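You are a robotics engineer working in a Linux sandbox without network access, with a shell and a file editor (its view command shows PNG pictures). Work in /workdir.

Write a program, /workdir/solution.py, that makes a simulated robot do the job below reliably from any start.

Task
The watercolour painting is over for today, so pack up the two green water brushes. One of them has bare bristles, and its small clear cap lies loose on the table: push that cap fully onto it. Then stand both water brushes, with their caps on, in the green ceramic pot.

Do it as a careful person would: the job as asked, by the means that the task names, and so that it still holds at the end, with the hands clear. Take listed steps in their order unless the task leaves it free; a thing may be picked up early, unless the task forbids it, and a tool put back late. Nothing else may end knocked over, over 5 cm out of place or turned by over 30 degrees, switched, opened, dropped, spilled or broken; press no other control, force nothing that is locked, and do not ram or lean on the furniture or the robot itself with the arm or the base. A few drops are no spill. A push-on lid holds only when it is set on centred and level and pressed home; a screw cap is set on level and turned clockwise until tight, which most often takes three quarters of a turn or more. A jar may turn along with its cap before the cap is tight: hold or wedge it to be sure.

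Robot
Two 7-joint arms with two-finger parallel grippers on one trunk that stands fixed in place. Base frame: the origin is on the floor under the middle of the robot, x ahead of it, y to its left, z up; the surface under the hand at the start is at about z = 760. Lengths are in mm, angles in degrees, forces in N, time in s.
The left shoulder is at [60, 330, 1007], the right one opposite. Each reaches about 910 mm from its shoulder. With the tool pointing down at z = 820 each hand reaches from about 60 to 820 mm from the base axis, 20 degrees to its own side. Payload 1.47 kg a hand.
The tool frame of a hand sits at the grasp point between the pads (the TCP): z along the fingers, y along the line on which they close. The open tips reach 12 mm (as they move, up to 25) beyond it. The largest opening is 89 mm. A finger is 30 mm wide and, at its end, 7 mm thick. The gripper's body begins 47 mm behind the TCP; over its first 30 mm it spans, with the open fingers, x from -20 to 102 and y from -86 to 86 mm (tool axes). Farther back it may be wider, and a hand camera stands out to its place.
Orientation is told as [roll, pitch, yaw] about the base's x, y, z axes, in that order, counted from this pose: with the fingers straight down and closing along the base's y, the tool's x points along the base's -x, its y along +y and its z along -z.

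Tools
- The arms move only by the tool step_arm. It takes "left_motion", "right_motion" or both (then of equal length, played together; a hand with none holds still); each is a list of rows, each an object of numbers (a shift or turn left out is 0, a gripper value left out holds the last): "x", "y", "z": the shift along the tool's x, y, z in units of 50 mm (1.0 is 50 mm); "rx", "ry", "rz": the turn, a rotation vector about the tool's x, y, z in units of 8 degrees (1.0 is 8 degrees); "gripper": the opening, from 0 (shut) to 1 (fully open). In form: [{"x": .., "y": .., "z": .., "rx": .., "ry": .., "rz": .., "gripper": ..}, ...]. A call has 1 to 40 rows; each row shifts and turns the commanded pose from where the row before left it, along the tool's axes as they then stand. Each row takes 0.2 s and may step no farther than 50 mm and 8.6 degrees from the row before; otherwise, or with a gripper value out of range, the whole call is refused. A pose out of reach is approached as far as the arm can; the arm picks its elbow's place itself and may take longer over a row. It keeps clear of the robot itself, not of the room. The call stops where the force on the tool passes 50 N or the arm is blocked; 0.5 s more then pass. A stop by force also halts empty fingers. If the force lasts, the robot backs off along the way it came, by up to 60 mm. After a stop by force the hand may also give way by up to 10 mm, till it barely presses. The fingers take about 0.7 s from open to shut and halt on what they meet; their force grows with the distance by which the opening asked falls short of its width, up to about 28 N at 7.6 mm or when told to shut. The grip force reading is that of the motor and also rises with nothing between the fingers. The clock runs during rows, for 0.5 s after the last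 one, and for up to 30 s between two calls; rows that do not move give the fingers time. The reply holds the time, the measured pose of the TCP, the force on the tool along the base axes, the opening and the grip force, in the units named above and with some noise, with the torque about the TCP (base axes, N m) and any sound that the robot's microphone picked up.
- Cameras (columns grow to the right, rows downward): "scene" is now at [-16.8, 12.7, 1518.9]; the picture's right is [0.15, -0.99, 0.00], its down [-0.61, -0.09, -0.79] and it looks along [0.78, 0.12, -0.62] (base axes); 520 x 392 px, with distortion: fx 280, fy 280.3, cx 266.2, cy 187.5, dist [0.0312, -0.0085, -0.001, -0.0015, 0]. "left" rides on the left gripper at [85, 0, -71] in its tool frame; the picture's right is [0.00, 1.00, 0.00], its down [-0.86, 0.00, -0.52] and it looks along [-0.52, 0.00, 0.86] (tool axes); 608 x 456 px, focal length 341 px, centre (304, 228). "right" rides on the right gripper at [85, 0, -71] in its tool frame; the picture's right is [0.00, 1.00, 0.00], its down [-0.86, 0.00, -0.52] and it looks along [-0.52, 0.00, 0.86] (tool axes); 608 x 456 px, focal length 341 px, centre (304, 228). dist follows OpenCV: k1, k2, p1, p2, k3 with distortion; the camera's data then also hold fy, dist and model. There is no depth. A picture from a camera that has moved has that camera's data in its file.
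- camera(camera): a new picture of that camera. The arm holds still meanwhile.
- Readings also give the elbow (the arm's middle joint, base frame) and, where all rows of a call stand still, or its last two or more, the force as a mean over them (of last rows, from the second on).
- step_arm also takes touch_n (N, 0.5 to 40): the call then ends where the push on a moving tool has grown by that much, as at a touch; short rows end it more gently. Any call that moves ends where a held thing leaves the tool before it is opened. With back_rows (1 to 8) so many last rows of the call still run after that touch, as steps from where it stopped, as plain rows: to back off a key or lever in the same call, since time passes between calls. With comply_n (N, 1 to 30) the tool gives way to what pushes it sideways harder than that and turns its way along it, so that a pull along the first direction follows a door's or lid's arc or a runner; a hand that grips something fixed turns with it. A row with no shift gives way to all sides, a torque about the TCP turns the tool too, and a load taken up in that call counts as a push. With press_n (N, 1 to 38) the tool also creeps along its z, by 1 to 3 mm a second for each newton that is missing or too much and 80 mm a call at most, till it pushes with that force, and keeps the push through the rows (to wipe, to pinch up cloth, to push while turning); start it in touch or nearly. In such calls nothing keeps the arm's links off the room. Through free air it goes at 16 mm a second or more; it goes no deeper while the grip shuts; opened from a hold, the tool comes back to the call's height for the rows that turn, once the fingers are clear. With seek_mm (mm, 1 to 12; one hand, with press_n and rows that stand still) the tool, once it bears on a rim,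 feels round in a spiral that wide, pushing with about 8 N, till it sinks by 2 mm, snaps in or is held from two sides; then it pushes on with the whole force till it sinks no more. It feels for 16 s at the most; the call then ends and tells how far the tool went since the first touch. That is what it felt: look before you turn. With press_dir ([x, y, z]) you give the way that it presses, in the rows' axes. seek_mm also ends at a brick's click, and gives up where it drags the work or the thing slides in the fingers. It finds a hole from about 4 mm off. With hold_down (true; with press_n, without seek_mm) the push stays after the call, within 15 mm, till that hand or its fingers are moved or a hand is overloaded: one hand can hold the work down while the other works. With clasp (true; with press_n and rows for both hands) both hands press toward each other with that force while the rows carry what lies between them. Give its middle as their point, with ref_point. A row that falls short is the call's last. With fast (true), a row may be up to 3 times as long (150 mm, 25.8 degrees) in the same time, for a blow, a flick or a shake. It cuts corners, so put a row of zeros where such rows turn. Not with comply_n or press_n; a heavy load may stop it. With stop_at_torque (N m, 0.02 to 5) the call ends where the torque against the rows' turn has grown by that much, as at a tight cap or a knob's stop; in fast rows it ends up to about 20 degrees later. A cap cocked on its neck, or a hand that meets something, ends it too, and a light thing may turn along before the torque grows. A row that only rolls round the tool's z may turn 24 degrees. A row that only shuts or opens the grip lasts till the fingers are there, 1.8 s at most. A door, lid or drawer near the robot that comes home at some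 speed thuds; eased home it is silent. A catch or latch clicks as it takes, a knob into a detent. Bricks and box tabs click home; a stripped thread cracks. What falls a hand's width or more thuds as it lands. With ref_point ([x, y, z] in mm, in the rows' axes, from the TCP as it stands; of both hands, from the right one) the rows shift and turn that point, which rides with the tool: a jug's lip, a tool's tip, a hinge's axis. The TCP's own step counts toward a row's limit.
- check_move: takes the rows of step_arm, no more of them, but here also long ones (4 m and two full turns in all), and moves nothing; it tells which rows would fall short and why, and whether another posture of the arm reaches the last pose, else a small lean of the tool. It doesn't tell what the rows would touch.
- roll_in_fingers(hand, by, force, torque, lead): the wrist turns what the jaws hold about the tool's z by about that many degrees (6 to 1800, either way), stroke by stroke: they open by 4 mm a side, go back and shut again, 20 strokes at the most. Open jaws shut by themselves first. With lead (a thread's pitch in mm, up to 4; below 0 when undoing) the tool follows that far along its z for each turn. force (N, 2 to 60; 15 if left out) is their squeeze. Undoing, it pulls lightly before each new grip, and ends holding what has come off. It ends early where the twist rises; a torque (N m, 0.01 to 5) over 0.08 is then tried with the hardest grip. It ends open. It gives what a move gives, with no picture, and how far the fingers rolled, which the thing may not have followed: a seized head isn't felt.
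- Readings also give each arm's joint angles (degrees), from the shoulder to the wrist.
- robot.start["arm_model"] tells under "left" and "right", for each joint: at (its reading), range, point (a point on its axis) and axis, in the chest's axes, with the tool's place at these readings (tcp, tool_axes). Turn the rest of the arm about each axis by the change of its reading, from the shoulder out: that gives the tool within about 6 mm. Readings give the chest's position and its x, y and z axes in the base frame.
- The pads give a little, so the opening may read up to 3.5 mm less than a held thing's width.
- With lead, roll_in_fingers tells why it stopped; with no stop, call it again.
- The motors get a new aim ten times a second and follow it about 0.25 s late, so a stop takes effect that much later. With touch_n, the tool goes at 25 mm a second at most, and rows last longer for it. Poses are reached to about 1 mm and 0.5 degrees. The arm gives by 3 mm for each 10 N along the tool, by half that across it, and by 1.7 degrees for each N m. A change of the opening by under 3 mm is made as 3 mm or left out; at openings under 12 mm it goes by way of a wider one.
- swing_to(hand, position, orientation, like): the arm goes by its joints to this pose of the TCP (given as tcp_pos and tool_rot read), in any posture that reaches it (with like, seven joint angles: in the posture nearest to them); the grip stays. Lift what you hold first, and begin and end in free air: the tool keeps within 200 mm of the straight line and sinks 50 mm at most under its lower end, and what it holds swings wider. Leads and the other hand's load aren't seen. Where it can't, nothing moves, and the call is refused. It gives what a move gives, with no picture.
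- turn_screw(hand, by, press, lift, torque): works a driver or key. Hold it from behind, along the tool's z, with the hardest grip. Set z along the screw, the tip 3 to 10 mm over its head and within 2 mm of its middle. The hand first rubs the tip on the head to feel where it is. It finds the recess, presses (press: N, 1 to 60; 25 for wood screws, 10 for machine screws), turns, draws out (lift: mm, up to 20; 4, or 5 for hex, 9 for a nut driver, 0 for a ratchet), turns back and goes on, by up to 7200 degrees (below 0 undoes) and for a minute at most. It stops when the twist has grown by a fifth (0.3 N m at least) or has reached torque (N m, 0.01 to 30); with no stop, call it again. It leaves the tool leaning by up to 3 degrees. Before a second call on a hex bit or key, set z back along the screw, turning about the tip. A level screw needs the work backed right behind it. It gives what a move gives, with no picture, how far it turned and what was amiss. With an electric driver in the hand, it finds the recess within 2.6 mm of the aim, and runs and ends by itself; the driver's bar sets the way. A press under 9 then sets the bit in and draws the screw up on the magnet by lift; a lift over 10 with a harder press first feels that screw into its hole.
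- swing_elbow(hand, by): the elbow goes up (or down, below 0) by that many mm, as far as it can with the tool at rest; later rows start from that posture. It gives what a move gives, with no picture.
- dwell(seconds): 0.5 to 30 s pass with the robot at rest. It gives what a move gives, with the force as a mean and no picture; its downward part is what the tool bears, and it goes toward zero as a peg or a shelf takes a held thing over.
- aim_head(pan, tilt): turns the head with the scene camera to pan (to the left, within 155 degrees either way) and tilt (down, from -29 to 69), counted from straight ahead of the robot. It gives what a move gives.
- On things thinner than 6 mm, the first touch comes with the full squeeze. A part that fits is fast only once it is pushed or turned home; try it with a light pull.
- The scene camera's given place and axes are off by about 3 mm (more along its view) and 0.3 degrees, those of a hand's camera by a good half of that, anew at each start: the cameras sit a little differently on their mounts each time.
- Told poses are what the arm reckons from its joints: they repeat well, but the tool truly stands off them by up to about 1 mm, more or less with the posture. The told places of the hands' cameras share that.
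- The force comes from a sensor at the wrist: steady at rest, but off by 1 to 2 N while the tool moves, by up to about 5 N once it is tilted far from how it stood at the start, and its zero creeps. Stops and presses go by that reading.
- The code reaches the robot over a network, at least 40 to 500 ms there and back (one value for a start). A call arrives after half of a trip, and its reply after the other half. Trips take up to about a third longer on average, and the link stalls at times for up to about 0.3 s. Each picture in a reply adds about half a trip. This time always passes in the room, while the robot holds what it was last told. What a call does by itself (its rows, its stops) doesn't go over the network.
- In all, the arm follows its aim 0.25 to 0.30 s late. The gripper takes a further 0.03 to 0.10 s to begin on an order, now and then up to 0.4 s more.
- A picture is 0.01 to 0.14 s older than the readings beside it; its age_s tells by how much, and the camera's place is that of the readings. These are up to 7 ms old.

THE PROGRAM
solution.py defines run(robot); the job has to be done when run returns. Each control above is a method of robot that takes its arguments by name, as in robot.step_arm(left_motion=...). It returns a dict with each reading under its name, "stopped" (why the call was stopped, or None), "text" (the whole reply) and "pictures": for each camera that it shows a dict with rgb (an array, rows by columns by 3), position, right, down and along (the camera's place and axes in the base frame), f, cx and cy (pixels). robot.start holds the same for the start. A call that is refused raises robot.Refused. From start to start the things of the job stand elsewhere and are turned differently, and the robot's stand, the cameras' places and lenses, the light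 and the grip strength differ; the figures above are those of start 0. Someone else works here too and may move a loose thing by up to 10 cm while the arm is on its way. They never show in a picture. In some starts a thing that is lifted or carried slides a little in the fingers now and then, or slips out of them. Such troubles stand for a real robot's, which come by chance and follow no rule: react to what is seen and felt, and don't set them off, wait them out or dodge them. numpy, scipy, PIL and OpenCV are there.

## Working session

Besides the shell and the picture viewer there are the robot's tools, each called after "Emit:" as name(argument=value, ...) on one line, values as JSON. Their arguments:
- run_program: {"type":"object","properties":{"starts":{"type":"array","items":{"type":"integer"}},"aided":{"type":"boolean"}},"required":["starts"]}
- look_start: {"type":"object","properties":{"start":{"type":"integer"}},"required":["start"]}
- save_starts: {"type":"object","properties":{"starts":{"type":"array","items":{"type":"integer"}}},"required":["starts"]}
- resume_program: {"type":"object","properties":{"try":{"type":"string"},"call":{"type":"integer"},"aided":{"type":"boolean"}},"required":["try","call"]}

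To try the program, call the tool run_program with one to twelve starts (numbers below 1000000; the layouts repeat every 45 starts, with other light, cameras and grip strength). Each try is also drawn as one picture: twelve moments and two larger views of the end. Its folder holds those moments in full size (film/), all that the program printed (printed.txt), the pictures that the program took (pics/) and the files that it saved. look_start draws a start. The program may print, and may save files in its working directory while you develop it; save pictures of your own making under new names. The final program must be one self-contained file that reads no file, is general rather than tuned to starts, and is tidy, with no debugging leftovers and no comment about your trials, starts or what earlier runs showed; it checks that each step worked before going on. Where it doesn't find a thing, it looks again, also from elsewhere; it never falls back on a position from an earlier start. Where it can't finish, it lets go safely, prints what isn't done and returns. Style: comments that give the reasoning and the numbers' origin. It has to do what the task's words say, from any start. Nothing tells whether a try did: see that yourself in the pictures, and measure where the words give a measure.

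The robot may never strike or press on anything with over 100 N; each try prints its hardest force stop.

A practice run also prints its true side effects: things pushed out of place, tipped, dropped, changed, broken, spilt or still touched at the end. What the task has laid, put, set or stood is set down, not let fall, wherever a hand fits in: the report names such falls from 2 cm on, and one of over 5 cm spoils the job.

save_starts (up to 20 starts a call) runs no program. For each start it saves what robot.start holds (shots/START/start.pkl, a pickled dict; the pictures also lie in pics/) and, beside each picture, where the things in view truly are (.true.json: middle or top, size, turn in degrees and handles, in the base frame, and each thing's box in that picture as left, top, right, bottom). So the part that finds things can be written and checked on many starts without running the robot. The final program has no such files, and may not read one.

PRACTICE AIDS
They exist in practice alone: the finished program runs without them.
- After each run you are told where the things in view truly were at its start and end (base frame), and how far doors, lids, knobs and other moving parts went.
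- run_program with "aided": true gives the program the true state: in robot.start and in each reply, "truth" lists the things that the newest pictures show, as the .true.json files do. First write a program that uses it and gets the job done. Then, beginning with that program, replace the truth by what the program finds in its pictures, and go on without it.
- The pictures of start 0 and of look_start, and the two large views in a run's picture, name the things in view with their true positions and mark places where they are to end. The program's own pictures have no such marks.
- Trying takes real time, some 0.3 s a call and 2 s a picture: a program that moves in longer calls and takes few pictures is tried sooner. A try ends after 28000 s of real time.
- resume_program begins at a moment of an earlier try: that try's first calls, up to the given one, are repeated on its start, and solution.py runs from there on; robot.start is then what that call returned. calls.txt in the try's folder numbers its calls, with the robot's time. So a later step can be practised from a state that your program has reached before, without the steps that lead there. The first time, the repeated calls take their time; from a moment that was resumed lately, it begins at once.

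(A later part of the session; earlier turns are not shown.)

```bash
cd /workdir; cat src/50_job.py
```

```text
# ---------------------------------------------------------------------- job

Grasp = namedtuple("Grasp", "cost poses opening proper")


@dataclass
class Line:
    """The common axis of brush and cap while they are pushed together."""
    brush_hand: str
    cap_hand: str
    way: np.ndarray
    poses: dict  # a pose on the line for each hand
    unloaded: np.ndarray  # what the cap's hand reads when nothing pushes on it


class Job:
    def __init__(self, robot):
        self.rig = Rig(robot)
        self.scene = Scene()
        self.held = {hand: None for hand in HANDS}
        self.last_seen = {}  # where a thing went missing, by kind: the search begins there
        self.not_caps = []  # places that looked like the cap, but not from close by

    # -- getting about

    def obstacles(self, hand, near, reach=400, but=None):
        """Points of all that this hand must keep clear of: the scene, the other hand and its load."""
        other, load = self.rig.pose(OTHER[hand]), self.held[OTHER[hand]]
        boxes = np.linspace(*np.moveaxis(hand_boxes(self.rig.width(OTHER[hand])), -1, 0), 4, axis=-1)
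        own = [box_corners(boxes)] + ([load.surface()] if load else [])
        return np.vstack([self.scene.points(near, reach, but), other.to_base(np.vstack(own))])

    def travel(self, hand, goal, *later, beside=False):
        """Take a hand to the goal, no higher than it must, in a posture that suits the later poses too.

        The other hand first makes way, unless the two are to work beside each other.
        """
        rig, arm = self.rig, self.rig.arms[hand]
        joints = arm.posture([goal, *later])[1]
        if joints is None:
            raise Trouble(f"the {hand} arm can't reach {goal.p.round()}")
        now = rig.pose(hand)
        straight = Rod(now.p * [1, 1, 0], unit((goal.p - now.p) * [1, 1, 0] + 1e-6 * X))
        length = np.linalg.norm((goal.p - now.p)[:2])
        if not beside and straight.distance(rig.pose(OTHER[hand]).p * [1, 1, 0], length) < 320:
            self.park(OTHER[hand])
        # The wrist can't turn on for ever: going by the tool's axes halfway
        # between the two postures takes it the way round that its joints allow.
        halfway = arm.forward((rig.read(hand, "joint angles") + joints) / 2)[0].R
        points = self.obstacles(hand, (now.p + goal.p) / 2, length / 2 + 330)

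        def way(height):
            up, over = (pose.shifted(max(0, height - pose.p[2]) * Z) for pose in (now, goal))
            return [up, Pose((up.p + over.p) / 2, halfway), over]

        def free(poses):
            return min(room(pose, rig.width(hand), self.held[hand], points) for pose in poses)

        heights = range(int(min(now.p[2], goal.p[2])), 1180, 35)
        height = next((h for h in heights if free(way(h)[:1] + through(way(h), 25)) > 24), None)
        poses = way(height or 1100)
        answer = rig.call("check_move", **{hand + "_motion": rows_along([now, *poses, goal])})
        if "fall short" in answer["text"]:
            # A swing may sink 50 mm and swings wide, so it is made well above everything.
            up, _, over = way(max(height or 1100, 1030))
            rig.move(hand, up)
            over_joints = arm.solve(over, joints)
            rig.swing(hand, *((goal, joints) if over_joints is None else (over, over_joints)))
            poses = []
        rig.settle(hand, *poses, goal, within=2.5)

    def park(self, hand):
        """Out to its own side, where the other arm never comes."""
        waiting = Pose(np.array([400, 560 * SIDE[hand], 990.0]), axes(X, -Z))
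        if np.linalg.norm(self.rig.pose(hand).p - waiting.p) > 40:
            self.travel(hand, waiting, beside=True)

    @staticmethod
    def hand_for(point):
        return "left" if point[1] > 0 else "right"

    # -- looking

    def pair_over(self, point, height):
        """Two pictures straight down on a place, 90 mm apart across the grain of the table."""
        free = [hand for hand in HANDS if not self.held[hand]]
        hand = self.hand_for(point) if len(free) == 2 else free[0]
        place = np.r_[point[:2], TABLE]
        # Far out, the camera keeps nearer to the robot and looks ahead.
        poses = first_reachable(self.rig.arms[hand], [
            (abs(slant) / 5, [viewpoint(place + aside * Y, 0, slant, height) for aside in (45, -45)])
            for slant in (0, -12, -24, 12)])
        if poses is None:
            return None
        if self.rig.width(hand) < WIDE_OPEN - 3:
            self.travel(hand, poses[1][0])
            self.rig.grip(hand, WIDE_OPEN)
        views = []
        for pose in sorted(poses[1], key=lambda pose: np.linalg.norm(pose.p - self.rig.pose(hand).p)):
            self.travel(hand, pose)
            views.append(self.rig.look(hand))
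        return views

    @staticmethod
    def stations(first, height):
        """Places from which to see all the table within reach, nearest to the first one first."""
        steps = np.mgrid[-4:5, -4:5, 0:1].reshape(3, -1).T * [0.52 * height, 1.08 * height, 0]
        places = first + steps[np.argsort(np.linalg.norm(steps, axis=1), kind="stable")]
        return [first] + [p for p in places[1:] if 300 < p[0] < 860 and abs(p[1]) < 560]

    def survey(self):
        """Map the table from high up; the same pictures show how the cameras are mounted."""
        for hand in HANDS:
            pairs = [self.pair_over(np.array([x, 230 * SIDE[hand]]), 420) for x in (370, 580, 790)]
            views = [view for pair in pairs for view in pair]
            self.rig.mounts[hand] = mount_error(views)
            for view in views:
                view.eye = view.tool.to_base(EYE + self.rig.mounts[hand])
            for pair in pairs:
                self.scene.absorb(pair, closely=False)

    def inspect(self, point, height=270):
        """Look at a place again; below 300 mm that is close enough to tell caps."""
        pair = self.pair_over(point, height)
        if pair is None:
            return
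        points = self.scene.absorb(pair, closely=height < 300)
        if height < 300:
            self.scene.note_caps(pair, points, self.not_caps)

    def search(self, what, found, height):
        first = self.last_seen.get(what, np.array([580, 0, TABLE]))
        for place in self.stations(first, height) + self.stations(first + [0.26 * height, 0.5 * height, 0], height):
            self.inspect(place, height)
            if found():
                return
        raise Missing(f"the {what} is nowhere to be seen")

    def lose(self, thing, place):
        self.last_seen["cap" if thing.kind is CAP else "brush"] = place
        if thing in self.scene.lying:
            self.scene.lying.remove(thing)

    # -- taking and laying down

    def plan_grasp(self, hand, thing):
        """The working grip if there is room and reach for it, else any that lets the thing be moved."""
        kind, rod = thing.kind, thing.rod
        points = self.scene.points(thing.middle(), 260, but=thing)
        options = []
        for s, facing, lean, roll in itertools.product(
                kind.holds, (1, -1), (0, 8, -8, 16, -16, 24, -24), (0, 7, -7, 14, -14)):
            x = unit(rod.way * [1, 1, 0]) * facing
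            R = turn(x, roll) @ turn(np.cross(x, Z), lean) @ axes(x, -Z)
            opening = 2 * kind.radius(s) + 7
            # The fingers pass the rod until their lowest corner meets the table.
            corner = (box_corners(hand_boxes(opening)[:1]) @ R.T)[:, 2].min()
            depth = (TABLE - corner - rod.at(s)[2]) / -R[2, 2]
            # A leaning pad has a corner down: the rod must cross it there, 4 mm in from the tip.
            if depth - abs(np.tan(np.radians(lean))) * min(8, s + 2, kind.length - s) > PAD_TIP - 4:
                continue
            pose = Pose(rod.at(s) - depth * R[:, 2], R)
            proper = (s == kind.holds[0] and facing == kind.facing
                      and abs(lean) <= kind.lean and abs(roll) <= kind.roll)
            poses = [pose.shifted(-back * R[:, 2]) for back in (70, 0)]
            cost = abs(lean) / 16 + abs(roll) / 10 + abs(s - kind.holds[0]) / kind.length * 2 + 3 * (not proper)
            options.append(Grasp(cost, poses, opening, proper))
        for i, grasp in enumerate(options):
            gap = min(clearance(pose, grasp.opening, points, 12) for pose in between(*grasp.poses, 35))
            # Sight and aim together err by up to 2.5 mm; more room than that is only a comfort.
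            options[i] = grasp._replace(cost=grasp.cost + (12 - gap) / 5 + 3 * max(0, 3 - gap))
        grasp = first_reachable(self.rig.arms[hand], options)
        if grasp is None:
            raise Trouble(f"the {hand} hand finds no way to take the {kind.name}")
        return grasp

    def sight(self, hand, thing):
        """Make sure, from right above, that a thing still lies there, and just where."""
        view = self.rig.look(hand)
        kind, was = thing.kind, thing.middle()
        thing.rod, score = fit_lying(kind.likeness, [view], thing.rod, kind.length / 3, 9, 0.25)
        if score < kind.least:
            if kind is CAP:
                self.not_caps.append(was)
            self.lose(thing, was)
            raise Trouble(f"the {kind.name} is not at {was[:2].round()}")

    def take(self, hand, thing, grasp):
        rig = self.rig
        self.travel(hand, *grasp.poses)
        rig.grip(hand, grasp.opening)
        for back in (70, 30):
            # The grasp follows the thing as closer pictures place it better.
            held = thing.rod.in_tool(grasp.poses[1])
            self.sight(hand, thing)
            goal = pose_for(held, thing.rod, grasp.poses[1].R[:, 2])
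            grasp.poses[1] = goal
            rig.settle(hand, goal.shifted(-(30 if back == 70 else 16) * goal.R[:, 2]))
        early = self.feel_down(hand, goal, goal.R[:, 2])
        if early > 4:
            # Something unseen is under a finger: remember it, so that the next grasp differs.
            tips = rig.pose(hand).to_base([(0, side * (grasp.opening / 2 + 7), PAD_TIP) for side in (1, -1)])
            self.scene.felt = np.vstack([self.scene.felt, tips])
            rig.move(hand, goal.shifted(-50 * goal.R[:, 2]))
            raise Trouble(f"a finger met something {early:.0f} mm above the table")
        rig.move(hand, rig.pose(hand).shifted(0.6 * Z))
        rig.grip(hand, 0)
        if abs(rig.width(hand) - 2 * thing.kind.radius(-held.start @ held.way)) > 4:
            rig.grip(hand, grasp.opening)
            rig.move(hand, goal.shifted(-50 * goal.R[:, 2]))
            self.lose(thing, thing.middle())
            raise Trouble(f"the fingers missed the {thing.kind.name}")
        self.scene.lying.remove(thing)
        self.held[hand] = Thing(thing.kind, thing.rod.in_tool(rig.pose(hand)))
        rig.settle(hand, rig.pose(hand).shifted(45 * Z), within=2.5)
        self.check_hold(hand)

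    def feel_down(self, hand, goal, way):
        """Creep on until a touch, at most 6 mm past the goal; tells how far before the goal that came."""
        for _ in range(2):  # the force is noisy on the move, so an early touch must come twice
            self.rig.move(hand, goal.shifted(6 * way), step=5, touch_n=3)
            early = (goal.p - self.rig.pose(hand).p) @ way
            if early < 2:
                break
        return early

    def check_hold(self, hand, *other_views):
        """See how a thing now lies in the fingers, for it may have slid; gives the hand's picture."""
        thing = self.held[hand]
        if self.rig.width(hand) < 5:
            raise Trouble(f"the {thing.kind.name} has slipped out")
        view = self.rig.look(hand)
        views = [v.within(view.tool) for v in (view, *other_views)]
        if thing.kind is CAP:
            rod, score = fit_rod(ring_likeness, views, thing.rod, 0, (14 * X, 2 * Y), (0.25 * Z,))
        else:
            pivot = -thing.rod.start @ thing.rod.way
            rod, score = fit_rod(brush_likeness, views, thing.rod, pivot,
                                 (16 * thing.rod.way, 1.5 * Y, 6 * Z), (0.04 * Y, 0.25 * Z), first=6000)
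            # One camera hardly tells depth and pitch, so they stay as known unless that is clearly the worse fit.
            slid, slid_score = fit_rod(brush_likeness, views[:1], thing.rod, pivot, (16 * thing.rod.way, Y), (0.03 * Y,))
            if not other_views and slid_score > score - 0.12:
                rod = slid
        if score < 0.4:
            raise Trouble(f"the {thing.kind.name} can't be made out in the fingers")
        thing.rod = rod
        return view

    def lay_down(self, hand):
        """Lay what a hand holds on the nearest bare wood where its working grip has ample room."""
        rig, thing = self.rig, self.held[hand]
        kind, now = thing.kind, rig.pose(hand)
        points, wood = self.scene.points(now.p, 900), cKDTree(self.scene.wood[:, :2])
        options = []
        for x, y, swing in itertools.product(range(400, 701, 30), range(60, 421, 30), (0, 45, 90, 135)):
            # With its camera on the inner or far side the hand is nearest to its next pose.
            camera_side = heading((swing - 90) * SIDE[hand])
            grip = np.array([x, y * SIDE[hand], TABLE])
            way = camera_side * kind.facing
            rod = kind.lying(grip - kind.holds[0] * way, bearing(way))
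            if wood.query(rod.at(np.linspace(-25, kind.length + 25, 9))[:, :2])[0].max() > 15:
                continue
            if rod.distance(points, kind.length).min(initial=99) < 35:
                continue
            poses = [pose_for(thing.rod, rod, -Z), Pose(grip + PAD_TIP * Z, axes(camera_side, -Z))]
            near = points[np.linalg.norm(points - grip, axis=1) < 250]
            if min(clearance(pose, 30, near, 25) for pose in poses) < 25:
                continue
            turned = np.linalg.norm(rotation_vector(now.R.T @ poses[0].R))
            options.append((np.linalg.norm(grip - now.p) / 80 + turned / 120, [poses[0].shifted(40 * Z), poses[0]], rod))
        best = first_reachable(rig.arms[hand], options)
        if best is None:
            raise Trouble(f"there is no room to lay the {kind.name} down")
        _, (above, goal), rod = best
        self.travel(hand, above, goal)
        self.feel_down(hand, goal.shifted(-4 * Z), -Z)
        self.let_go(hand)
        self.scene.lying.append(Thing(kind, rod, True))
        rig.move(hand, rig.pose(hand).shifted(60 * Z))

    def let_go(self, hand):
        self.held[hand] = None
        self.rig.grip(hand, self.rig.width(hand) + 10)

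    def take_properly(self, work):
        """Take each (hand, thing) in its working grip, if there is room and reach for that.

        If not, one thing is only moved to a better place, and the answer is False.
        """
        grasps = [self.plan_grasp(hand, thing) for hand, thing in work]
        for (hand, thing), grasp in zip(work, grasps):
            if not grasp.proper:
                self.take(hand, thing, grasp)
                self.lay_down(hand)
                return False
        for (hand, thing), grasp in zip(work, grasps):
            self.take(hand, thing, grasp)
        return True
```

```bash
cd /workdir; cat src/60_cap.py src/70_pot.py
```

```text
    # -- putting the cap on

    def cap_pose(self, cap_hand, holder, gap, back=0.0):
        """Pose of the cap's hand with the mouth that far from its seat, or drawn back from there.

        The hands stand a quarter turn apart round the brush, so that
        each camera sees the sideways error to which the other is blind.
        """
        brush = self.held[OTHER[cap_hand]].rod.in_base(holder)
        pointing = -SIDE[cap_hand] * holder.R[:, 1]
        return pose_for(self.held[cap_hand].rod, Rod(brush.at(SEAT + gap) - back * pointing, brush.way), pointing)

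    def showing_pose(self, cap_hand, holder, back=0.0):
        """Pose of the cap's hand that shows the mouth to the other hand's camera, beside the bristles."""
        shown = Rod(np.array([60, (28 + back) * SIDE[cap_hand], 42]), turn(Y, -60) @ X)
        return pose_for(self.held[cap_hand].rod, shown.in_base(holder), -SIDE[cap_hand] * holder.R[:, 1])

    def plan_meeting(self, brush_hand, cap_hand):
        """Pose of the brush's hand for the capping: low, so that what slips doesn't fall far."""
        # With the brush aslant, neither wrist has to bring its camera round to the robot's
        # side; with its hand leaning to its own side, the arms stay apart.
        way = heading(135 * SIDE[cap_hand])
        pointing = turn(way, -20 * SIDE[cap_hand]) @ -Z
        options = []
        for seat in itertools.product((400, 450, 500), range(-160, 161, 80), (880, 920, 970, 1020)):
            seat = np.array(seat, float)
            holder = pose_for(self.held[brush_hand].rod, Rod(seat - SEAT * way, way), pointing)
            poses = [self.showing_pose(cap_hand, holder, 60), self.cap_pose(cap_hand, holder, 45, 28),
                     self.cap_pose(cap_hand, holder, 0)]
            points = self.scene.points(seat, 400)
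            work = [(brush_hand, holder)] + [(cap_hand, pose) for pose in poses]
            if all(room(pose, 30, self.held[hand], points) > 30 for hand, pose in work):
                over_pot = max(0, 150 - np.linalg.norm((seat - self.scene.pot)[:2]))
                cost = (seat[2] - TABLE) / 60 + over_pot / 30 + np.linalg.norm(seat[:2] - [480, 0]) / 300
                options.append((cost + self.rig.arms[brush_hand].posture([holder])[0], poses, holder))
        best = first_reachable(self.rig.arms[cap_hand], options)
        if best is None:
            raise Trouble("there is no room to bring the hands together")
        return best[2]

    def measure_cap(self, brush_hand, cap_hand):
        """Its own camera gives the line of sight to the mouth; the other, how deep it sits in the fingers."""
        rig, cap = self.rig, self.held[cap_hand]
        self.check_hold(cap_hand)
        view = self.check_hold(brush_hand).within(rig.pose(cap_hand))
        across = unit(np.cross(Z, view.eye - cap.rod.start))
        seen, score = fit_rod(ring_likeness, [view], cap.rod, 0, (9 * Z, 7 * across))
        if score < 0.45:
            raise Trouble("the cap's mouth can't be made out")
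        sight = cap.rod.start - EYE - rig.mounts[cap_hand]
        cap.rod = Rod(cap.rod.start + sight * (seen.start[2] - cap.rod.start[2]) / sight[2], cap.rod.way)

    def check_grips(self, brush_hand, cap_hand):
        """Both must still lie so that the pads bear the push and keep out of the way."""
        cap, brush = self.held[cap_hand].rod, self.held[brush_hand].rod
        if not (PAD_HALF - 3.5 < cap.start[0] < PAD_HALF + 7 and cap.start[2] < PAD_TIP - 2.5 and abs(cap.way[2]) < 0.25):
            raise Trouble("the cap has shifted in the fingers")
        middle = -brush.start @ brush.way
        if not (50 < middle < 80 and brush.at(middle)[2] < PAD_TIP - 2 and abs(brush.way[2]) < 0.3):
            raise Trouble("the brush has shifted in the fingers")

    def measure_brush(self, brush_hand, cap_hand):
        """From the cap's camera, which sees bristles and mouth in one picture, and from the side."""
        cap, brush = self.held[cap_hand], self.held[brush_hand]
        view = self.rig.look(cap_hand)
        cap.rod, ring = fit_rod(ring_likeness, [view.within(view.tool)], cap.rod, 0, (3 * X, 2 * Y))
        brush.rod, score = fit_rod(brush_likeness, [view.within(self.rig.pose(brush_hand))], brush.rod, SEAT,
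                                   (5 * X, 8 * Z), (0.1 * Z,), first=4000)
        if min(ring, score) < 0.25:
            raise Trouble("the brush can't be made out before the cap")

    def gap(self, brush_hand, cap_hand):
        brush, cap = (self.held[hand].rod.in_base(self.rig.pose(hand)) for hand in (brush_hand, cap_hand))
        return float((cap.start - brush.at(SEAT)) @ brush.way)

    def thread(self, brush_hand, cap_hand):
        """Line the two up and slip the cap over the bristles; gives their line if it got as far as its seat."""
        rig = self.rig
        clear = BRUSH_LENGTH - SEAT + 9
        rig.settle(cap_hand, self.showing_pose(cap_hand, rig.pose(brush_hand)))
        self.measure_cap(brush_hand, cap_hand)
        self.check_grips(brush_hand, cap_hand)
        holder = rig.pose(brush_hand)
        rig.settle(cap_hand, self.cap_pose(cap_hand, holder, clear + 6, 28), self.cap_pose(cap_hand, holder, clear))
        self.measure_brush(brush_hand, cap_hand)
        holder = rig.pose(brush_hand)
        rig.settle(cap_hand, self.cap_pose(cap_hand, holder, clear - 4), within=0.5)
        unloaded = rig.mean_force(cap_hand)
        # The rim catches on the bristles about 27 mm before the seat, on the nib
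        # at 9 to 13 and on the spigot at 6 or 7; only a touch later than that is the seat.
        for _ in range(2):
            rig.move(cap_hand, self.cap_pose(cap_hand, holder, -4), step=4, touch_n=3.5)
            if self.gap(brush_hand, cap_hand) < 4.5:
                way = self.held[brush_hand].rod.in_base(holder).way
                poses = {brush_hand: holder, cap_hand: self.cap_pose(cap_hand, holder, 0)}
                return Line(brush_hand, cap_hand, way, poses, unloaded)
        self.draw_apart(brush_hand, cap_hand)
        return None

    def draw_apart(self, brush_hand, cap_hand):
        holder, clear = self.rig.pose(brush_hand), BRUSH_LENGTH - SEAT + 15
        self.rig.move(cap_hand, self.cap_pose(cap_hand, holder, clear), self.cap_pose(cap_hand, holder, clear, 30), step=20)

    def press(self, line, wanted):
        """Push the hands together along the line (or pull) until the force is as wanted or something gives.

        A wrist gives about 0.4 mm and 0.13 degrees for each newton, which would cock the cap;
        so the force goes up some 3 N at a time, and each step puts both hands back in line.
        Tells the force that was borne at the end.
        """
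        rig = self.rig

        def force():
            return float((rig.read(line.cap_hand, "wrist_force") - line.unloaded) @ line.way)

        def span():
            return (rig.pose(line.cap_hand).p - rig.pose(line.brush_hand).p) @ line.way

        unloading = wanted == 0
        least, most = span() - 14, span() + 3
        for _ in range(24):
            if abs(wanted - force()) < 0.6 or not (unloading or least < span() < most):
                break
            if force() > 8:  # in firm touch: the snap takes 2 mm, and more is a slide in the fingers
                least = max(least, span() - 3.5)
            step = np.clip(0.45 * (wanted - force()), -3.5, 1.6)
            motions = {}
            for hand, sign in ((line.cap_hand, -1), (line.brush_hand, 1)):
                now, start = rig.pose(hand), line.poses[hand]
                goal = start.shifted(line.way * ((now.p - start.p) @ line.way + sign * step))
                motions[hand + "_motion"] = rows_along([now, goal]) + [{}]
            reply = rig.call("step_arm", **motions)
            if not unloading and (reply["stopped"] or reply.get("heard")):
                break
        return force()

    def regrip(self, line, s):
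        """Open the cap's hand, take it along the line till the pads' middle is at s, and shut it."""
        rig, hand = self.rig, line.cap_hand
        self.press(line, 0)
        rig.grip(hand, 24)
        rig.settle(line.brush_hand, line.poses[line.brush_hand])
        self.check_hold(line.brush_hand)  # the push may have moved the brush in the fingers
        tail = self.held[line.brush_hand].rod.in_base(rig.pose(line.brush_hand)).start
        start = line.poses[hand]
        rig.settle(hand, start.shifted((s - (start.p - tail) @ line.way) * line.way))
        line.unloaded = rig.mean_force(hand)
        rig.grip(hand, 0)

    def push_home(self, line):
        """Seat the cap, and tell whether it then bears a light pull."""
        self.press(line, 7)
        # A push fit takes up to about 35 N, which is also where the cap slides through the pads.
        # The edge of the shut fingers on its end can't slide, and lets the cap line itself up.
        self.regrip(line, SEAT + CAP_LENGTH + PAD_HALF + 7)
        self.press(line, 44)  # the robot stops itself at 50 N
        # For the pull the pads keep clear of the collar; a seated cap bears 5 N at least.
        self.regrip(line, SEAT + PAD_HALF + 4)
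        if self.rig.width(line.cap_hand) < 5:
            raise Trouble("the cap has fallen off")
        return self.press(line, -3.6) < -2.8

    def put_cap_on(self, brush_hand, cap_hand):
        rig = self.rig
        holder = self.plan_meeting(brush_hand, cap_hand)
        self.travel(brush_hand, holder)
        self.travel(cap_hand, self.showing_pose(cap_hand, holder, 60), self.cap_pose(cap_hand, holder, 45, 28),
                    self.cap_pose(cap_hand, holder, 0), beside=True)
        line = next(filter(None, (self.thread(brush_hand, cap_hand) for _ in range(3))), None)
        if line is None:
            raise Trouble("the cap does not go over the bristles")
        if not any(self.push_home(line) for _ in range(2)):
            self.draw_apart(brush_hand, cap_hand)
            raise Trouble("the cap does not hold")
        self.regrip(line, CAPPED.holds[0])
        rod = self.held[brush_hand].rod.in_base(rig.pose(brush_hand))
        self.held[cap_hand] = Thing(CAPPED, rod.in_tool(rig.pose(cap_hand)))
        self.let_go(brush_hand)
        now = rig.pose(brush_hand)
        rig.move(brush_hand, now.shifted(-70 * now.R[:, 2]))

    # -- standing a brush in the pot

    def plan_standing(self, hand):
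        """Poses over the pot, in it and drawn back, and the brush as it then stands.

        It goes in tail first and leaning, so that it has only a few millimetres
        to tip onto the rim, and so that the hand stays above the rim.
        """
        pot, held = self.scene.pot, self.held[hand]
        points = self.scene.points(pot, 330)
        options = []
        for direction, lean, aside, turned in itertools.product(
                range(0, 360, 15), (20, 12), (0, 12, -12, 20, -20), (0, 40, -40)):
            toward, pointing = heading(direction), heading(direction + turned)
            way = turn(np.cross(Z, toward), lean) @ Z
            # At the rim, 26 mm from the middle leaves the collar 4 mm of air.
            at_rim = pot + aside * np.cross(Z, toward) + np.sqrt(26 ** 2 - aside ** 2) * toward
            rod = Rod(at_rim - way * (POT_RIM - POT_FLOOR) / way[2], way)
            pose = pose_for(held.rod, rod, pointing)
            poses = [pose.shifted(115 * Z), pose, pose.shifted(-45 * pose.R[:, 2])]
            gap = min(clearance(p, 24, points, 18) for p in poses[1:])
            swept = rod.at(np.arange(0, 150, 8.0)) + np.arange(0, 150, 8.0)[:, None, None] * Z
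            for other in self.scene.standing:
                gap = min(gap, other.rod.distance(swept, other.kind.length).min() - 13)
            # A hand that comes from its own side leaves the other side to the hand that watches.
            cost = ((18 - gap) / 6 + max(0, 5 - gap) + abs(aside) / 40 + abs(turned) / 120 + (20 - lean) / 20
                    + 1.5 * (1 + pointing[1] * SIDE[hand]))
            options.append((cost, poses, rod))
        best = first_reachable(self.rig.arms[hand], options)
        if best is None:
            raise Trouble(f"the {hand} hand finds no way into the pot")
        return best[1:]

    def stand(self, hand):
        rig, scene, watcher = self.rig, self.scene, OTHER[hand]
        poses, rod = self.plan_standing(hand)
        self.travel(hand, *poses)
        # The hand over the pot sees neither the pot nor the brush's pitch; the other one sees both from aside.
        post = first_reachable(rig.arms[watcher], [
            (abs(abs(turned) - 60) / 40, [viewpoint(scene.pot + 30 * Z, bearing(poses[0].R[:, 2]) + turned, 50, 340)])
            for turned in range(-90, 91, 30)], rig.arms[hand].skeleton(rig.read(hand, "joint angles")))
        views = []
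        if post:
            self.travel(watcher, *post[1], beside=True)
            views = [rig.look(watcher)]
            pot, score = find_pot(views[0], scene.pot)
            if score < 0.45 or np.linalg.norm(pot - scene.pot) > 6:
                self.last_seen["pot"], scene.pot = scene.pot, None
                raise Trouble("the pot is no longer where it was")
        self.check_hold(hand, *views)
        goal = pose_for(self.held[hand].rod, rod, poses[1].R[:, 2])
        rig.settle(hand, goal.shifted(115 * Z), within=1.5)
        early = self.feel_down(hand, goal, -Z)
        if early > 10:
            rig.move(hand, goal.shifted(115 * Z), step=20)
            raise Trouble(f"the brush met something {early:.0f} mm above the pot's floor")
        self.let_go(hand)
        scene.standing.append(Thing(CAPPED, rod))
        now = rig.pose(hand)
        rig.move(hand, now.shifted(-45 * now.R[:, 2]), now.shifted(100 * Z - 45 * now.R[:, 2]), step=15)
        self.look_into_pot()

    def look_into_pot(self):
        pair = self.pair_over(self.scene.pot, 380)

    # -- the whole job

    def step(self):
        """Do whatever comes next, going by what is known now."""
        scene = self.scene
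        holder = next((hand for hand in HANDS if self.held[hand]), None)
        brushes = scene.brushes()
        unsure = [brush for brush in brushes if not brush.seen_closely]
        bare = [brush for brush in brushes if brush.kind is BARE]
        caps = [thing for thing in scene.lying if thing.kind is CAP]
        if scene.pot is None:
            self.search("pot", lambda: scene.pot is not None, 420)
        elif holder:
            self.stand(holder)
        elif len(brushes) + len(scene.standing) < 2:
            self.search("brush", lambda: len(scene.brushes()) + len(scene.standing) == 2, 380)
        elif unsure:
            self.inspect(unsure[0].middle())
            if unsure[0] in scene.lying:
                self.lose(unsure[0], unsure[0].middle())
        elif bare and not caps:
            self.search("cap", lambda: any(thing.kind is CAP for thing in scene.lying), 270)
        elif bare:
            cap_hand = "left" if caps[0].middle()[1] > bare[0].middle()[1] else "right"
            if self.take_properly([(OTHER[cap_hand], bare[0]), (cap_hand, caps[0])]):
                self.put_cap_on(OTHER[cap_hand], cap_hand)
        else:
            self.take_properly([(self.hand_for(brushes[0].middle() + scene.pot), brushes[0])])

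    def recover(self):
        """After a trouble: note what has slipped out, and lay down what is half done."""
        for hand in HANDS:
            thing = self.held[hand]
            if thing and self.rig.grip(hand, 0) < 5:
                self.held[hand] = None
                self.lose(thing, thing.rod.in_base(self.rig.pose(hand)).at(thing.kind.length / 2))
        for hand in HANDS:
            if self.held[hand] and self.held[hand].kind is not CAPPED:
                self.lay_down(hand)

    def work(self):
        self.survey()
        for _ in range(40):
            try:
                self.step()
            except Trouble as trouble:
                print(f"Trying again: {trouble}.")
                self.recover()
            if len(self.scene.standing) == 2:
                return
        raise Missing("it did not come off in many tries")


def run(robot):
    job = Job(robot)
    job.work()
    for hand in HANDS:
        job.park(hand)
```

```bash
cd /workdir; for f in dev/cap1.py dev/t16.py dev/capset.py dev/harness.py dev/truecap.py dev/lib.py dev/data.py dev/mont.py dev/ed.py dev/capdata.py dev/t15.py; do echo "=== $f"; cat $f; done; ls runs shots | head -100
```

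```text
=== dev/cap1.py
def redrawn(a,b):
    along = unit((b.eye - a.eye) * [1, 1, 0]); across = np.cross(along, Z)
    width = a.rgb.shape[1]
    corners = a.onto_level([(0, 0), (width, 0), (0, FINGER_ROW), (width, FINGER_ROW)], TABLE)
    u, w = corners @ along, corners @ across
    return (np.arange(u.min() - 64, u.max())[None, :, None] * along + np.arange(w.min(), w.max())[:, None, None] * across + TABLE * Z)
def blur(im,s): return cv2.GaussianBlur(im,(0,0),s)
def aligned(pair):
    a,b=pair; grid=redrawn(a,b); seen=a.shows(grid)&b.shows(grid)
    def fine(im): return im[...,2]-blur(im[...,2],3)
    A,B=a.colours(grid),b.colours(grid); fa,fb=fine(A),fine(B)
    calm=seen&(blur(np.abs(fa)+np.abs(fb),3)<12)
    warp=np.eye(2,3,dtype=np.float32)
    warp[:,2]=cv2.phaseCorrelate(np.tanh(fa/6)*calm,np.tanh(fb/6)*calm)[0]
    w0=warp.copy()
    try: _,warp=cv2.findTransformECC(np.tanh(fa/6),np.tanh(fb/6),warp,cv2.MOTION_AFFINE,(3,20,1e-4),calm.astype(np.uint8),1)
    except cv2.error: print('ecc')
    gb=cv2.warpAffine(grid.astype(np.float32),warp,grid.shape[1::-1],flags=cv2.INTER_LINEAR|cv2.WARP_INVERSE_MAP,borderMode=cv2.BORDER_REPLICATE)
    B=b.colours(gb)
    return grid,seen,A,B,fa,fine(B),w0,warp
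def mismatch(al,P):
    grid,seen,A,B,fa,fb=al[:6]
    d=np.abs(fa-fb); noise=np.median(d[seen])
    d=np.tanh(np.maximum(d-P['tol']*np.minimum(np.abs(fa),np.abs(fb))-noise,0)/(P['k']*noise))*seen
    co=blur(A-B,2); co=np.abs(co-blur(co,15)).max(-1)
    solid=np.maximum(np.clip(co/P['cs']-0.5,0,1),np.clip(2-np.minimum(blur(A,1.5).max(-1),blur(B,1.5).max(-1))/35,0,1))*seen
    return d.astype(np.float32),solid.astype(np.float32)
off=np.mgrid[-17:18,-17:18][::-1].transpose(1,2,0)*2.
def spotmap(d,solid,free,P):
    d,solid,free=(cv2.resize(k,None,fx=.5,fy=.5,interpolation=cv2.INTER_AREA) for k in (d*free,solid*free,free))
    sc=[]
    for t in range(0,180,15):
        h=heading(t)[:2]; u=np.abs(off@h); w=np.abs(off@[-h[1],h[0]])
        ins=((u<20)&(w<7)).astype(np.float32); sur=((u<32)&(w<17)&~((u<25)&(w<11))).astype(np.float32)
        f=lambda im,k: cv2.filter2D(im,-1,k/k.sum(),borderType=cv2.BORDER_CONSTANT)
        sc.append(f(d-P['op']*solid,ins)/np.maximum(f(free,ins),0.75)-P['sur']*f(d*(1-P['ds']*solid),sur)/np.maximum(f(free,sur),0.5))
    return np.max(sc,0),np.argmax(sc,0)*15
=== dev/t16.py
from capset import *
exec(open('/workdir/dev/cap1.py').read())
from scipy.optimize import minimize
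NAMES='ringN ringF side sideabs red tint glintE glintM calm notch before'.split()
def feats(view,rods,gap):
    px=view.pixel(np.reshape(rods.start,(-1,3))[0]); lines=view.lines(max(0.8,0.6/px))
    def line(*w): return sample(lines,view.project(around(view,rods,*w)))
    an=np.radians(np.arange(-82.5,90,15)); s=np.arange(5,37,2.5); r=np.interp(s,*CAP_OUTLINE)-0.55; sides=np.array([[-1],[1]])
    step=probe(view,rods,s,sides*(r-gap))-probe(view,rods,s,sides*(r+gap+1))
    inner=line(s,r*np.linspace(-.6,.6,5)[:,None],0.6*r).reshape(-1,5,len(s)).max(1)
    side=np.tanh(-line(s,sides*r)/4).mean(1)
    return np.stack([np.tanh(line(0.,RING_RADIUS*np.sin(an),RING_RADIUS*np.cos(an))/8).mean(1),
      np.tanh(np.abs(line(0.,RING_RADIUS*np.sin(an),-RING_RADIUS*np.cos(an)))/8).mean(1),
      side,np.abs(side),
      np.tanh(-step[...,0]/12).mean(1), np.tanh((step[...,2]-step[...,0])/8).mean(1),
      np.tanh(inner[:,s>21]/8).mean(1),np.tanh(inner[:,s<21]/8).mean(1),
      -np.tanh(np.abs(line(s,sides*(r+2*gap+2)))/6).mean(1),
      np.tanh(-line(2.7,[-6,6])/8).mean(1), -np.tanh(np.abs(line(np.array([[-7],[-10],[45],[48]]),[-4,0,4]))/6).mean(1)],1)
Wt=np.array([.24,.05,.1,.15,.08,.05,.08,.08,.05,.07,.05])
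like=lambda v,r,g: feats(v,r,g)@Wt
def F(views,rod): return np.mean([feats(v,rod,max(.7,1.3*v.pixel(rod.at(13))))[0] for v in views],0)
tr_sc=lambda f: f['sc']
far,near=capsets(); old=pickle.load(open('/tmp/spots.pkl','rb')); PP={'tol': 0.25, 'k': 4, 'op': 2, 'sur': 1.5, 'cs': 30, 'ds': 0}
rnd=np.random.default_rng(1); cases=[]
for f,o in zip(far,old):
    al=aligned(f['pair']); grid,seen=al[:2]
    free=(~np.any([Rod(*r).distance(grid+6*Z,155)<13 for r in o['brushes']]+[~seen],0)).astype(np.float32)
    m,ang=spotmap(*mismatch(al,PP),free,PP); g=grid[::2,::2]; neg=[]
    for _ in range(3):
        r,c=np.unravel_index(np.argmax(m),m.shape); h=heading(ang[r,c]); way=h[0]*(grid[0,1]-grid[0,0])+h[1]*(grid[1,0]-grid[0,0])
        if not f['t'] or np.linalg.norm((g[r,c]-f['t']['centre'])[:2])>30: neg+=[lying_cap(g[r,c]-19*k*way,bearing(k*way)) for k in (1,-1)]
        cv2.circle(m,(int(c),int(r)),10,-9,-1)
    cases.append((0,f['pair'],truerod(f['t']) if o['vis'] else None,neg[:4],f['name']))
for f in near:
    v=f['view']; t=truerod(f['t'])
    if v.colours(t.at(np.array([[5.,15]]))).max()<70: continue
    neg=[lying_cap(v.onto_level([rnd.uniform(100,500),rnd.uniform(70,200)],766),rnd.uniform(0,360)) for _ in range(2)]
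    neg=[n for n in neg if v.colours(n.at(np.linspace(-10,48,20))[None]).min()>70 and mint(v.colours(n.at(np.linspace(-10,48,20))[None])).max()<15 and not(tr_sc(f) is not None and np.linalg.norm(n.at(19)-tr_sc(f))<45)]
    cases.append((1,[v],t,neg,f['name']))
XS=[];info=[]
for it in range(2):
    rep=[]
    for kind,views,t,neg,name in cases:
        row={}
        if t is not None:
            p,sp=fit_lying(like,views,t,13,2.5,0.08); p9,s9=fit_lying(like,views,t,13,8,0.25); row['err']=np.linalg.norm((p9.at([0,38])-t.at([0,38])),axis=1).max(); XS.append((kind,1,F(views,p))); row['pos']=sp
            fl=lying_cap(t.at(38),bearing(-t.way)); q,sq=fit_lying(like,views,fl,19,5,0.1); row['flip']=sq
            if np.linalg.norm(q.at(19)-t.at(19))<15 and q.way@t.way<0: XS.append((kind,2,F(views,p)-F(views,q)))
        for n in neg:
            q,sq=fit_rod(like,views,n,19,(7*X,7*Y),(0.25*np.cross(Z,n.way),),first=600)
            if t is None or np.linalg.norm(q.at(19)-t.at(19))>25: XS.append((kind,0,F(views,q))); row['neg']=max(row.get('neg',-9),sq)
        rep.append((kind,name,row))
    for kind in (0,1):
        R=[(n,r) for k,n,r in rep if k==kind]
        print('kind',kind,'pos',np.sort([r['pos'] for n,r in R if 'pos' in r])[:8],'neg',np.sort([r['neg'] for n,r in R if 'neg' in r])[-8:],'err',np.sort([r['err'] for n,r in R if 'pos' in r])[-6:],'flip',np.sort([r['pos']-r['flip'] for n,r in R if 'pos' in r])[:5])
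    K=np.array([x[0] for x in XS]);T=np.array([x[1] for x in XS]);A=np.array([x[2] for x in XS])
    def loss(w):
        z=A@w[:-2]; b=w[-2:][K]; m=np.where(T==1,z-b,np.where(T==0,b-z,z*0.7))
        return (np.logaddexp(0,-m)*np.where(T==1,2,1)).sum()+0.15*(w[:-2]**2).sum()
    w=minimize(loss,np.r_[Wt*10,5,5],bounds=[(0,None)]*len(Wt)+[(None,None)]*2).x; Wt=w[:-2]/w[:-2].sum()
    print(dict(zip(NAMES,Wt.round(2).tolist())),w[-2:]/w[:-2].sum(),flush=True)
pickle.dump(XS,open('/tmp/xs.pkl','wb'))
for kind in (0,1): print(kind,'mean pos',A[(K==kind)&(T==1)].mean(0),'\n  neg',A[(K==kind)&(T==0)].mean(0))

for k,n,r in rep:
    if 'pos' in r and (r['pos']<0.42 or r['err']>4 or r['pos']<r['flip']+.03) or r.get('neg',0)>.48: print(k,n,{a:round(float(b),2) for a,b in r.items()})
=== dev/capset.py
import sys; sys.path.insert(0,'/workdir/dev')
from lib import *
def truerod(t):
    a=tax(t); return lying_cap(np.array(t['centre'])-19*a,bearing(a))
def capsets(pats=('015_start*','016_start*','017_start*','018_start*')):
    far=[];near=[]
    for pat in pats:
      for s,L in logs(pat).items():
        pend=None; seen=set()
        for e in L:
            t=tr(e,C); v=View(e['pic'],e['mounts'][e['hand']])
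            if t and (t['centre'][2]>770 or not 80<t['tilt']<100): t=dict(t,odd=True)
            if e['stack'][:2]==['pair_over','inspect']:
                if pend is None or pend[0]['hand']!=e['hand'] or e['n']-pend[0]['n']>5: pend=(e,v,t); continue
                if abs(v.eye[2]-TABLE)<310:
                    t=t or pend[2]; key=t and tuple(t['centre'])
                    if not(t and key in seen and s[:3]=='018'):
                        far.append(dict(name=f"{s[1:3]}/{s[9:]}/{e['n']}",pair=[pend[1],v],t=t,held=e['held'],brushes=[Rod(*r) for k,r in e['lying'] if k!='cap'],truth=e['truth']))
                    seen.add(key)
                pend=None
            elif e['tag'] in('sight','_sight') and t and not t.get('odd') and np.linalg.norm(v.tool.to_tool(t['centre'])[:2])<30:
                near.append(dict(name=f"{s[1:3]}/{s[9:]}/{e['n']}",view=v,t=t,sc=tr(e,SC) and np.array(tr(e,SC)['centre'])))
    return far,near
if __name__=='__main__':
    far,near=capsets(); print(len(far),sum(bool(f['t']) for f in far),len(near))
    for f in far:
        for v in f['pair']: v.soft=None
    for f in near: f['view'].soft=None
    ims=[]
    for f in near[-72::2]:
        v=f['view']; c=v.project(np.array(f['t']['centre'])).astype(int); k=int(26/v.pixel(np.array(f['t']['centre'])))
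        ims.append(cv2.resize(v.rgb[c[1]-k:c[1]+k,c[0]-k*2//3:c[0]+k*2//3,::-1],(132,200),interpolation=cv2.INTER_CUBIC))
    mont(ims,12)
=== dev/harness.py


# ======== development harness (not part of the final program)
import pickle,time,inspect,traceback
_real_run=run
_C='painting water brush cap';_P='painting water brush';_S='spare water brush';_POT='brush pot'
_D=dict(T={},log=[],n=0,out=open('trace.txt','w'))
def _say(*a):
    print(f"[{_D['n']} {_D['rig'].state['time']:.0f}]",*a,file=_D['out'],flush=True)
def _tax(t):
    a=np.radians(t['yaw']-90);k=np.radians(t['tilt'])
    return np.array([np.cos(a)*np.sin(k),np.sin(a)*np.sin(k),np.cos(k)])
np.set_printoptions(suppress=True,precision=2,linewidth=170)
_call=Rig.call
def call(self,tool,**k):
    _D['rig']=self
    r=_call(self,tool,**k); _D['n']+=tool!='check_move'
    if tool=='check_move' and 'fall short' in r['text']: _say('CHECK',r['text'][:200])
    if r.get('stopped') and 'as much as was asked' not in r['stopped']: _say('STOP',r['stopped'])
    if r.get('heard'): _say('HEARD',r['heard'])
    if tool=='step_arm' and 'left_motion' in k and 'right_motion' in k:
        l=inspect.stack()[1].frame.f_locals.get('line')
        if l: _D.setdefault('seq',[]).append(f"{(self.read(l.cap_hand,'wrist_force')-l.unloaded)@l.way:.0f}/{((self.pose(l.cap_hand).p-l.poses[l.cap_hand].p)-(self.pose(l.brush_hand).p-l.poses[l.brush_hand].p))@l.way:.1f}")
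    if tool=='camera':
        h=k['camera']; job=_D.get('job'); tag=[f.function for f in inspect.stack()[2:5]]
        for t in r.get('truth') or []:
            if 'centre' in t and t['name'] in (_C,_P,_S,_POT): _D['T'][t['name']]=t
        _D['log'].append(dict(n=_D['n'],tag=tag[0],stack=tag,hand=h,pic=r['pictures'][h],truth=r.get('truth'),poses={x:tuple(self.pose(x)) for x in HANDS},width={x:self.width(x) for x in HANDS},
            held={x:t and (t.kind.name,tuple(t.rod)) for x,t in job.held.items()},mounts=dict(self.mounts),pot=job.scene.pot,
            lying=[(t.kind.name,tuple(t.rod)) for t in job.scene.lying],standing=[tuple(t.rod) for t in job.scene.standing]))
    return r
Rig.call=call
def _wrap(name,after=None):
    f=getattr(Job,name)
    def g(self,*a,**k):
        _D['job']=self; t0=time.process_time()
        r=f(self,*a,**k)
        _say(name,*(x for x in a if isinstance(x,(str,int,float))),after(self,r,*a) if after else '',*([f'cpu {time.process_time()-t0:.1f}'] if time.process_time()-t0>3 else []))
        return r
    setattr(Job,name,g)
def _rod(t): return f"{t.kind.name} {t.rod.start.round(1)} {t.rod.way.round(3)}"
def _held(j,h):
    t=j.held[h]
    if t is None: return ''
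    p=j.rig.pose(h); c=t.rod.at(19 if t.kind is CAP else 74); o=f"{t.kind.name} c{c.round(1)} w{t.rod.way.round(3)} {j.rig.width(h)}"
    T=[x for n,x in _D['T'].items() if n in ((_C,) if t.kind is CAP else (_P,_S))]
    if T:
        x=min(T,key=lambda x:np.linalg.norm(p.to_tool(x['centre']))); o+=f" true{p.to_tool(x['centre']).round(1)}{(_tax(x)@p.R).round(2)}"
    return o
_fit=fit_rod
def fit_rod(likeness,*a,**k):
    r=_fit(likeness,*a,**k); who=[f.name for f in traceback.extract_stack(limit=3)[:2]]
    if 'find_brushes' not in who and '<genexpr>' not in who and 'find_caps' not in who and 'find_standing' not in who: _D.setdefault('sc',[]).append(round(r[1],2))
    return r
def _sc(): return _D.pop('sc',[])
_wrap('survey',lambda j,r:f"{j.rig.mounts} pot {j.scene.pot} {[_rod(t) for t in j.scene.lying]} clutter {len(j.scene.clutter)}")
_wrap('inspect',lambda j,r,*a:f"{a[0].round()} {[_rod(t) for t in j.scene.lying]}")
_wrap('plan_grasp',lambda j,r,h,t:f"{t.kind.name} cost {r.cost:.1f} proper {r.proper} {t.rod.in_tool(r.poses[1]).start.round(1)} z{r.poses[1].R[:,2].round(2)}")
_wrap('sight',lambda j,r,h,t:f"{_rod(t)} {_sc()}")
_wrap('feel_down',lambda j,r,*a:f"early {r:.1f}")
_wrap('check_hold',lambda j,r,h,*a:f"{_held(j,h)} {_sc()}")
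_wrap('lay_down',lambda j,r,h:_rod(j.scene.lying[-1]))
_wrap('plan_meeting',lambda j,r,*a:f"{r.p.round()} z{r.R[:,2].round(2)}")
_wrap('measure_cap',lambda j,r,a,b:f"{_held(j,b)} {_sc()}")
_wrap('measure_brush',lambda j,r,a,b:f"{_held(j,a)} | {_held(j,b)} {_sc()}")
_wrap('gap',lambda j,r,a,b:f"{r:.1f} F{j.rig.pose(b).R.T@j.rig.read(b,'wrist_force')} w {j.rig.width(a)} {j.rig.width(b)}")
_wrap('press',lambda j,r,l,*a:f"{r:.1f} seq {' '.join(_D.pop('seq',[]))} F{j.rig.pose(l.cap_hand).R.T@(j.rig.read(l.cap_hand,'wrist_force')-l.unloaded)}")
_wrap('regrip',lambda j,r,l,*a:f"w {j.rig.width(l.cap_hand)}")
_wrap('plan_standing',lambda j,r,h:f"foot {(r[1].start-j.scene.pot).round()} way {r[1].way.round(2)} z{r[0][0].R[:,2].round(2)}")
_wrap('look_into_pot',lambda j,r:f"{[_rod(t) for t in j.scene.standing]}")
_wrap('park'); _wrap('recover')
_step=Job.step
def step(self):
    try: _step(self)
    except Trouble as t:
        _say('TROUBLE',t); _D['tr']=_D.get('tr',0)+1
        if _D['tr']>=_D.get('max_tr',3): raise SystemExit('dev stop')
        raise
Job.step=step
def run(robot):
    _D['T'].update({t['name']:t for t in robot.start.get('truth') or [] if 'centre' in t and t['name'] in (_C,_P,_S,_POT)})
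    try: _D.get('main',_real_run)(robot)
    finally: pickle.dump(_D['log'],open('log.pkl','wb'))
=== dev/truecap.py
def note_caps(self,pair,points,not_caps):
    t=_D['T'].get(_C)
    if t and pair[0].shows(np.array(t['centre'])) and t['centre'][2]<775:
        a=_tax(t); self.lying=[x for x in self.lying if x.kind is not CAP]+[Thing(CAP,lying_cap(t['centre']-19*a,bearing(a)),True)]; self.forget_own()
Scene.note_caps=note_caps
=== dev/lib.py
import glob as _g
for _f in sorted(_g.glob('/workdir/src/[0-4]*.py')): exec(compile(open(_f).read(),_f,'exec'))
from data import *
import time
np.set_printoptions(suppress=True,precision=2,linewidth=170)
def mounts(L):
    return {h:mount_error([View(e['pic'],np.zeros(3)) for e in L if e['hand']==h and e['tag'].startswith(('survey','look'))]) for h in HANDS}
=== dev/data.py
import sys,pickle,glob,numpy as np,cv2
sys.path.insert(0,'/workdir/dev')
from mont import mont
C='painting water brush cap';P='painting water brush';S='spare water brush';POT='brush pot';SC='spare water brush cap'
def logs(pat):
    return {f.split('/')[-2]:pickle.load(open(f,'rb')) for f in sorted(glob.glob('/workdir/runs/%s/log.pkl'%pat))}
def get(L,tag,hand=None,k=-1):
    r=[e for e in L if e['tag']==tag and hand in (None,e['hand'])]
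    return r[k] if r else None
def tr(e,name):
    return next((t for t in e['truth'] or [] if t['name']==name and 'centre' in t),None)
def tax(t):
    a=np.radians(t['yaw']-90);k=np.radians(t['tilt'])
    return np.array([np.cos(a)*np.sin(k),np.sin(a)*np.sin(k),np.cos(k)])
def patch(v,o,u,w,ur,wr,res):
    a=np.arange(ur[0],ur[1],res);b=np.arange(wr[0],wr[1],res)
    X=np.array(o,float)+a[None,:,None]*np.array(u,float)+b[:,None,None]*np.array(w,float)
    uv=v.project(X).astype(np.float32)
    return cv2.remap(v.rgb,uv[...,0],uv[...,1],cv2.INTER_CUBIC)
=== dev/mont.py
import sys,cv2,numpy as np
def mont(ims,cols=2,out='/workdir/v.png',scale=1,labels=None):
    ims=[cv2.imread(i) if isinstance(i,str) else i for i in ims]
    ims=[cv2.cvtColor(i,cv2.COLOR_GRAY2BGR) if i.ndim==2 else i for i in ims]
    ims=[cv2.resize(i,None,fx=scale,fy=scale,interpolation=cv2.INTER_CUBIC if scale>1 else cv2.INTER_AREA) for i in ims]
    h=max(i.shape[0] for i in ims);w=max(i.shape[1] for i in ims)
    rows=(len(ims)+cols-1)//cols
    M=np.zeros((rows*h,cols*w,3),np.uint8)
    for k,i in enumerate(ims):
        M[k//cols*h:k//cols*h+i.shape[0],k%cols*w:k%cols*w+i.shape[1]]=i
        if labels: cv2.putText(M,str(labels[k]),(k%cols*w+3,k//cols*h+14),0,0.45,(0,255,255),1)
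    cv2.imwrite(out,M)
if __name__=='__main__':
    import os
    a=sys.argv[1:]
    mont(a[3:],int(a[1]),'/workdir/'+a[0],float(a[2]),[os.path.basename(x) for x in a[3:]])
=== dev/ed.py
def sub(f,a,b):
    f='/workdir/'+f; s=open(f).read(); assert s.count(a)==1,(f,a,s.count(a)); open(f,'w').write(s.replace(a,b))
=== dev/capdata.py
def _truecap():
    t=_D['T'][_C]; a=_tax(t); return lying_cap(t['centre']-19*a,bearing(a))
def _sight(self,hand,thing):
    self.rig.look(hand); thing.rod=_truecap()
Job.sight=_sight
def _main(robot):
    job=Job(robot); rig=job.rig; sc=job.scene; job.survey()
    rnd=np.random.default_rng(int(abs(robot.start['left_tcp_pos'][0])*10))
    d=np.r_[np.array(_D['T'][_P]['centre'])[:2]-[652,-182],0]
    hand='left'
    for k in range(8):
        try:
            c=np.array(_D['T'][_C]['centre'] if _C in _D['T'] else d+[750,180,765],float)
            job.inspect(c+[rnd.uniform(-60,60),rnd.uniform(-110,110),0])
            t=_D['T'][_C]; _say('CAP',t['centre'],t['yaw'],t['tilt'])
            if k==7 or t['tilt']<60 or t['tilt']>120: break
            sc.lying=[x for x in sc.lying if x.kind is not CAP]+[Thing(CAP,_truecap(),True)]; sc.forget_own(); cap=sc.lying[-1]
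            job.take(hand,cap,job.plan_grasp(hand,cap))
            pts=sc.points(np.array([600,0,760.]),900)
            for _ in range(300):
                if k in (0,2,4): p=d+[rnd.uniform(600,760),rnd.uniform(-110,85),0]
                else: p=np.array([rnd.uniform(400,760),rnd.uniform(-100,420),0])
                dr=rnd.uniform(0,360); rod=lying_cap(p-19*heading(dr),dr); g=pose_for(job.held[hand].rod,rod,-Z)
                near=pts[np.linalg.norm((pts-g.p)[:,:2],axis=1)<250]
                if clearance(g,30,near,20)>10 and rod.distance(near,38).min(initial=99)>18 and rig.arms[hand].posture([g.shifted(40*Z),g])[0]<1.5: break
            if k in (5,6):
                job.travel(hand,g.shifted(120*Z)); job.let_go(hand); rig.call('dwell',seconds=3); _say('DROP from',rod.at(19).round()); _D['T'][_C]=dict(_D['T'][_C],centre=rod.at(19))
            else:
                job.travel(hand,g.shifted(40*Z),g); job.feel_down(hand,g.shifted(-4*Z),-Z); job.let_go(hand); _D['T'][_C]=dict(_D['T'][_C],centre=rod.at(19))
                rig.move(hand,rig.pose(hand).shifted(60*Z))
        except Trouble as t:
            _say('TROUBLE',t); job.held[hand]=None; rig.grip(hand,60)
_D['main']=_main
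=== dev/t15.py
from capset import *
exec(open('/workdir/dev/cap1.py').read())
far,near=capsets(); old=pickle.load(open('/tmp/spots.pkl','rb')); D=[]; W=[]
for f,o in zip(far,old):
    if not o['vis']: continue
    al=aligned(f['pair']); grid,seen=al[:2]; W.append(np.abs(al[7]-al[6]).ravel()); W[-1][[2,5]]=al[6][:,2]
    free=(~np.any([Rod(*r).distance(grid+6*Z,155)<13 for r in o['brushes']]+[~seen],0)).astype(np.float32)
    dist=cv2.resize(np.linalg.norm((grid-f['t']['centre'])[...,:2],axis=-1),None,fx=.5,fy=.5,interpolation=cv2.INTER_AREA)
    D.append(((None,)+al[1:6],free,dist)); f['pair']=None
print(np.abs(W).max(0))
def ev(P):
    r=[]
    for al,free,dist in D:
        m,_=spotmap(*mismatch(al,P),free,P); r.append((m[dist<8].max(),m[dist>25].max()))
    r=np.array(r); g=np.sort(r[:,0]-r[:,1]); return g[:8].mean(),r,g
P=dict(tol=0.25,k=4,op=1.0,sur=1.0,cs=30,ds=1); best=ev(P)[0]; print(best)
for key,vals in (('ds',(0,.5)),('cs',(12,20,45)),('op',(.5,2)),('tol',(0,.5,1)),('k',(2,8)),('sur',(.6,1.5))):
    for v in vals:
        Q=dict(P,**{key:v}); s=ev(Q)[0]; print(key,v,round(s,3),end=' | ')
        if s>best: best,P=s,Q
s,r,g=ev(P); print(P,s,'\ntrue',np.sort(r[:,0])[:10],'false',np.sort(r[:,1])[-10:],g[:8])
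runs:
002_start1
005_start33
006_start33
007_start33
008_start33
009_start33
010_start33
011_start0
011_start1
011_start13
011_start4
011_start7
011_start9
012_start0
012_start1
012_start2
012_start3
012_start4
012_start6
013_start0
014_start6
015_start6
016_start10
016_start5
016_start6
017_start10
017_start16
017_start28
017_start6
018_start100
018_start101
018_start102
018_start103
018_start104
018_start105
018_start106

shots:
0
1
10
11
12
13
14
15
16
17
18
19
2
20
21
22
23
24
25
26
27
28
29
3
30
31
32
33
34
35
36
37
38
39
4
40
41
42
43
44
5
6
7
8
9
```

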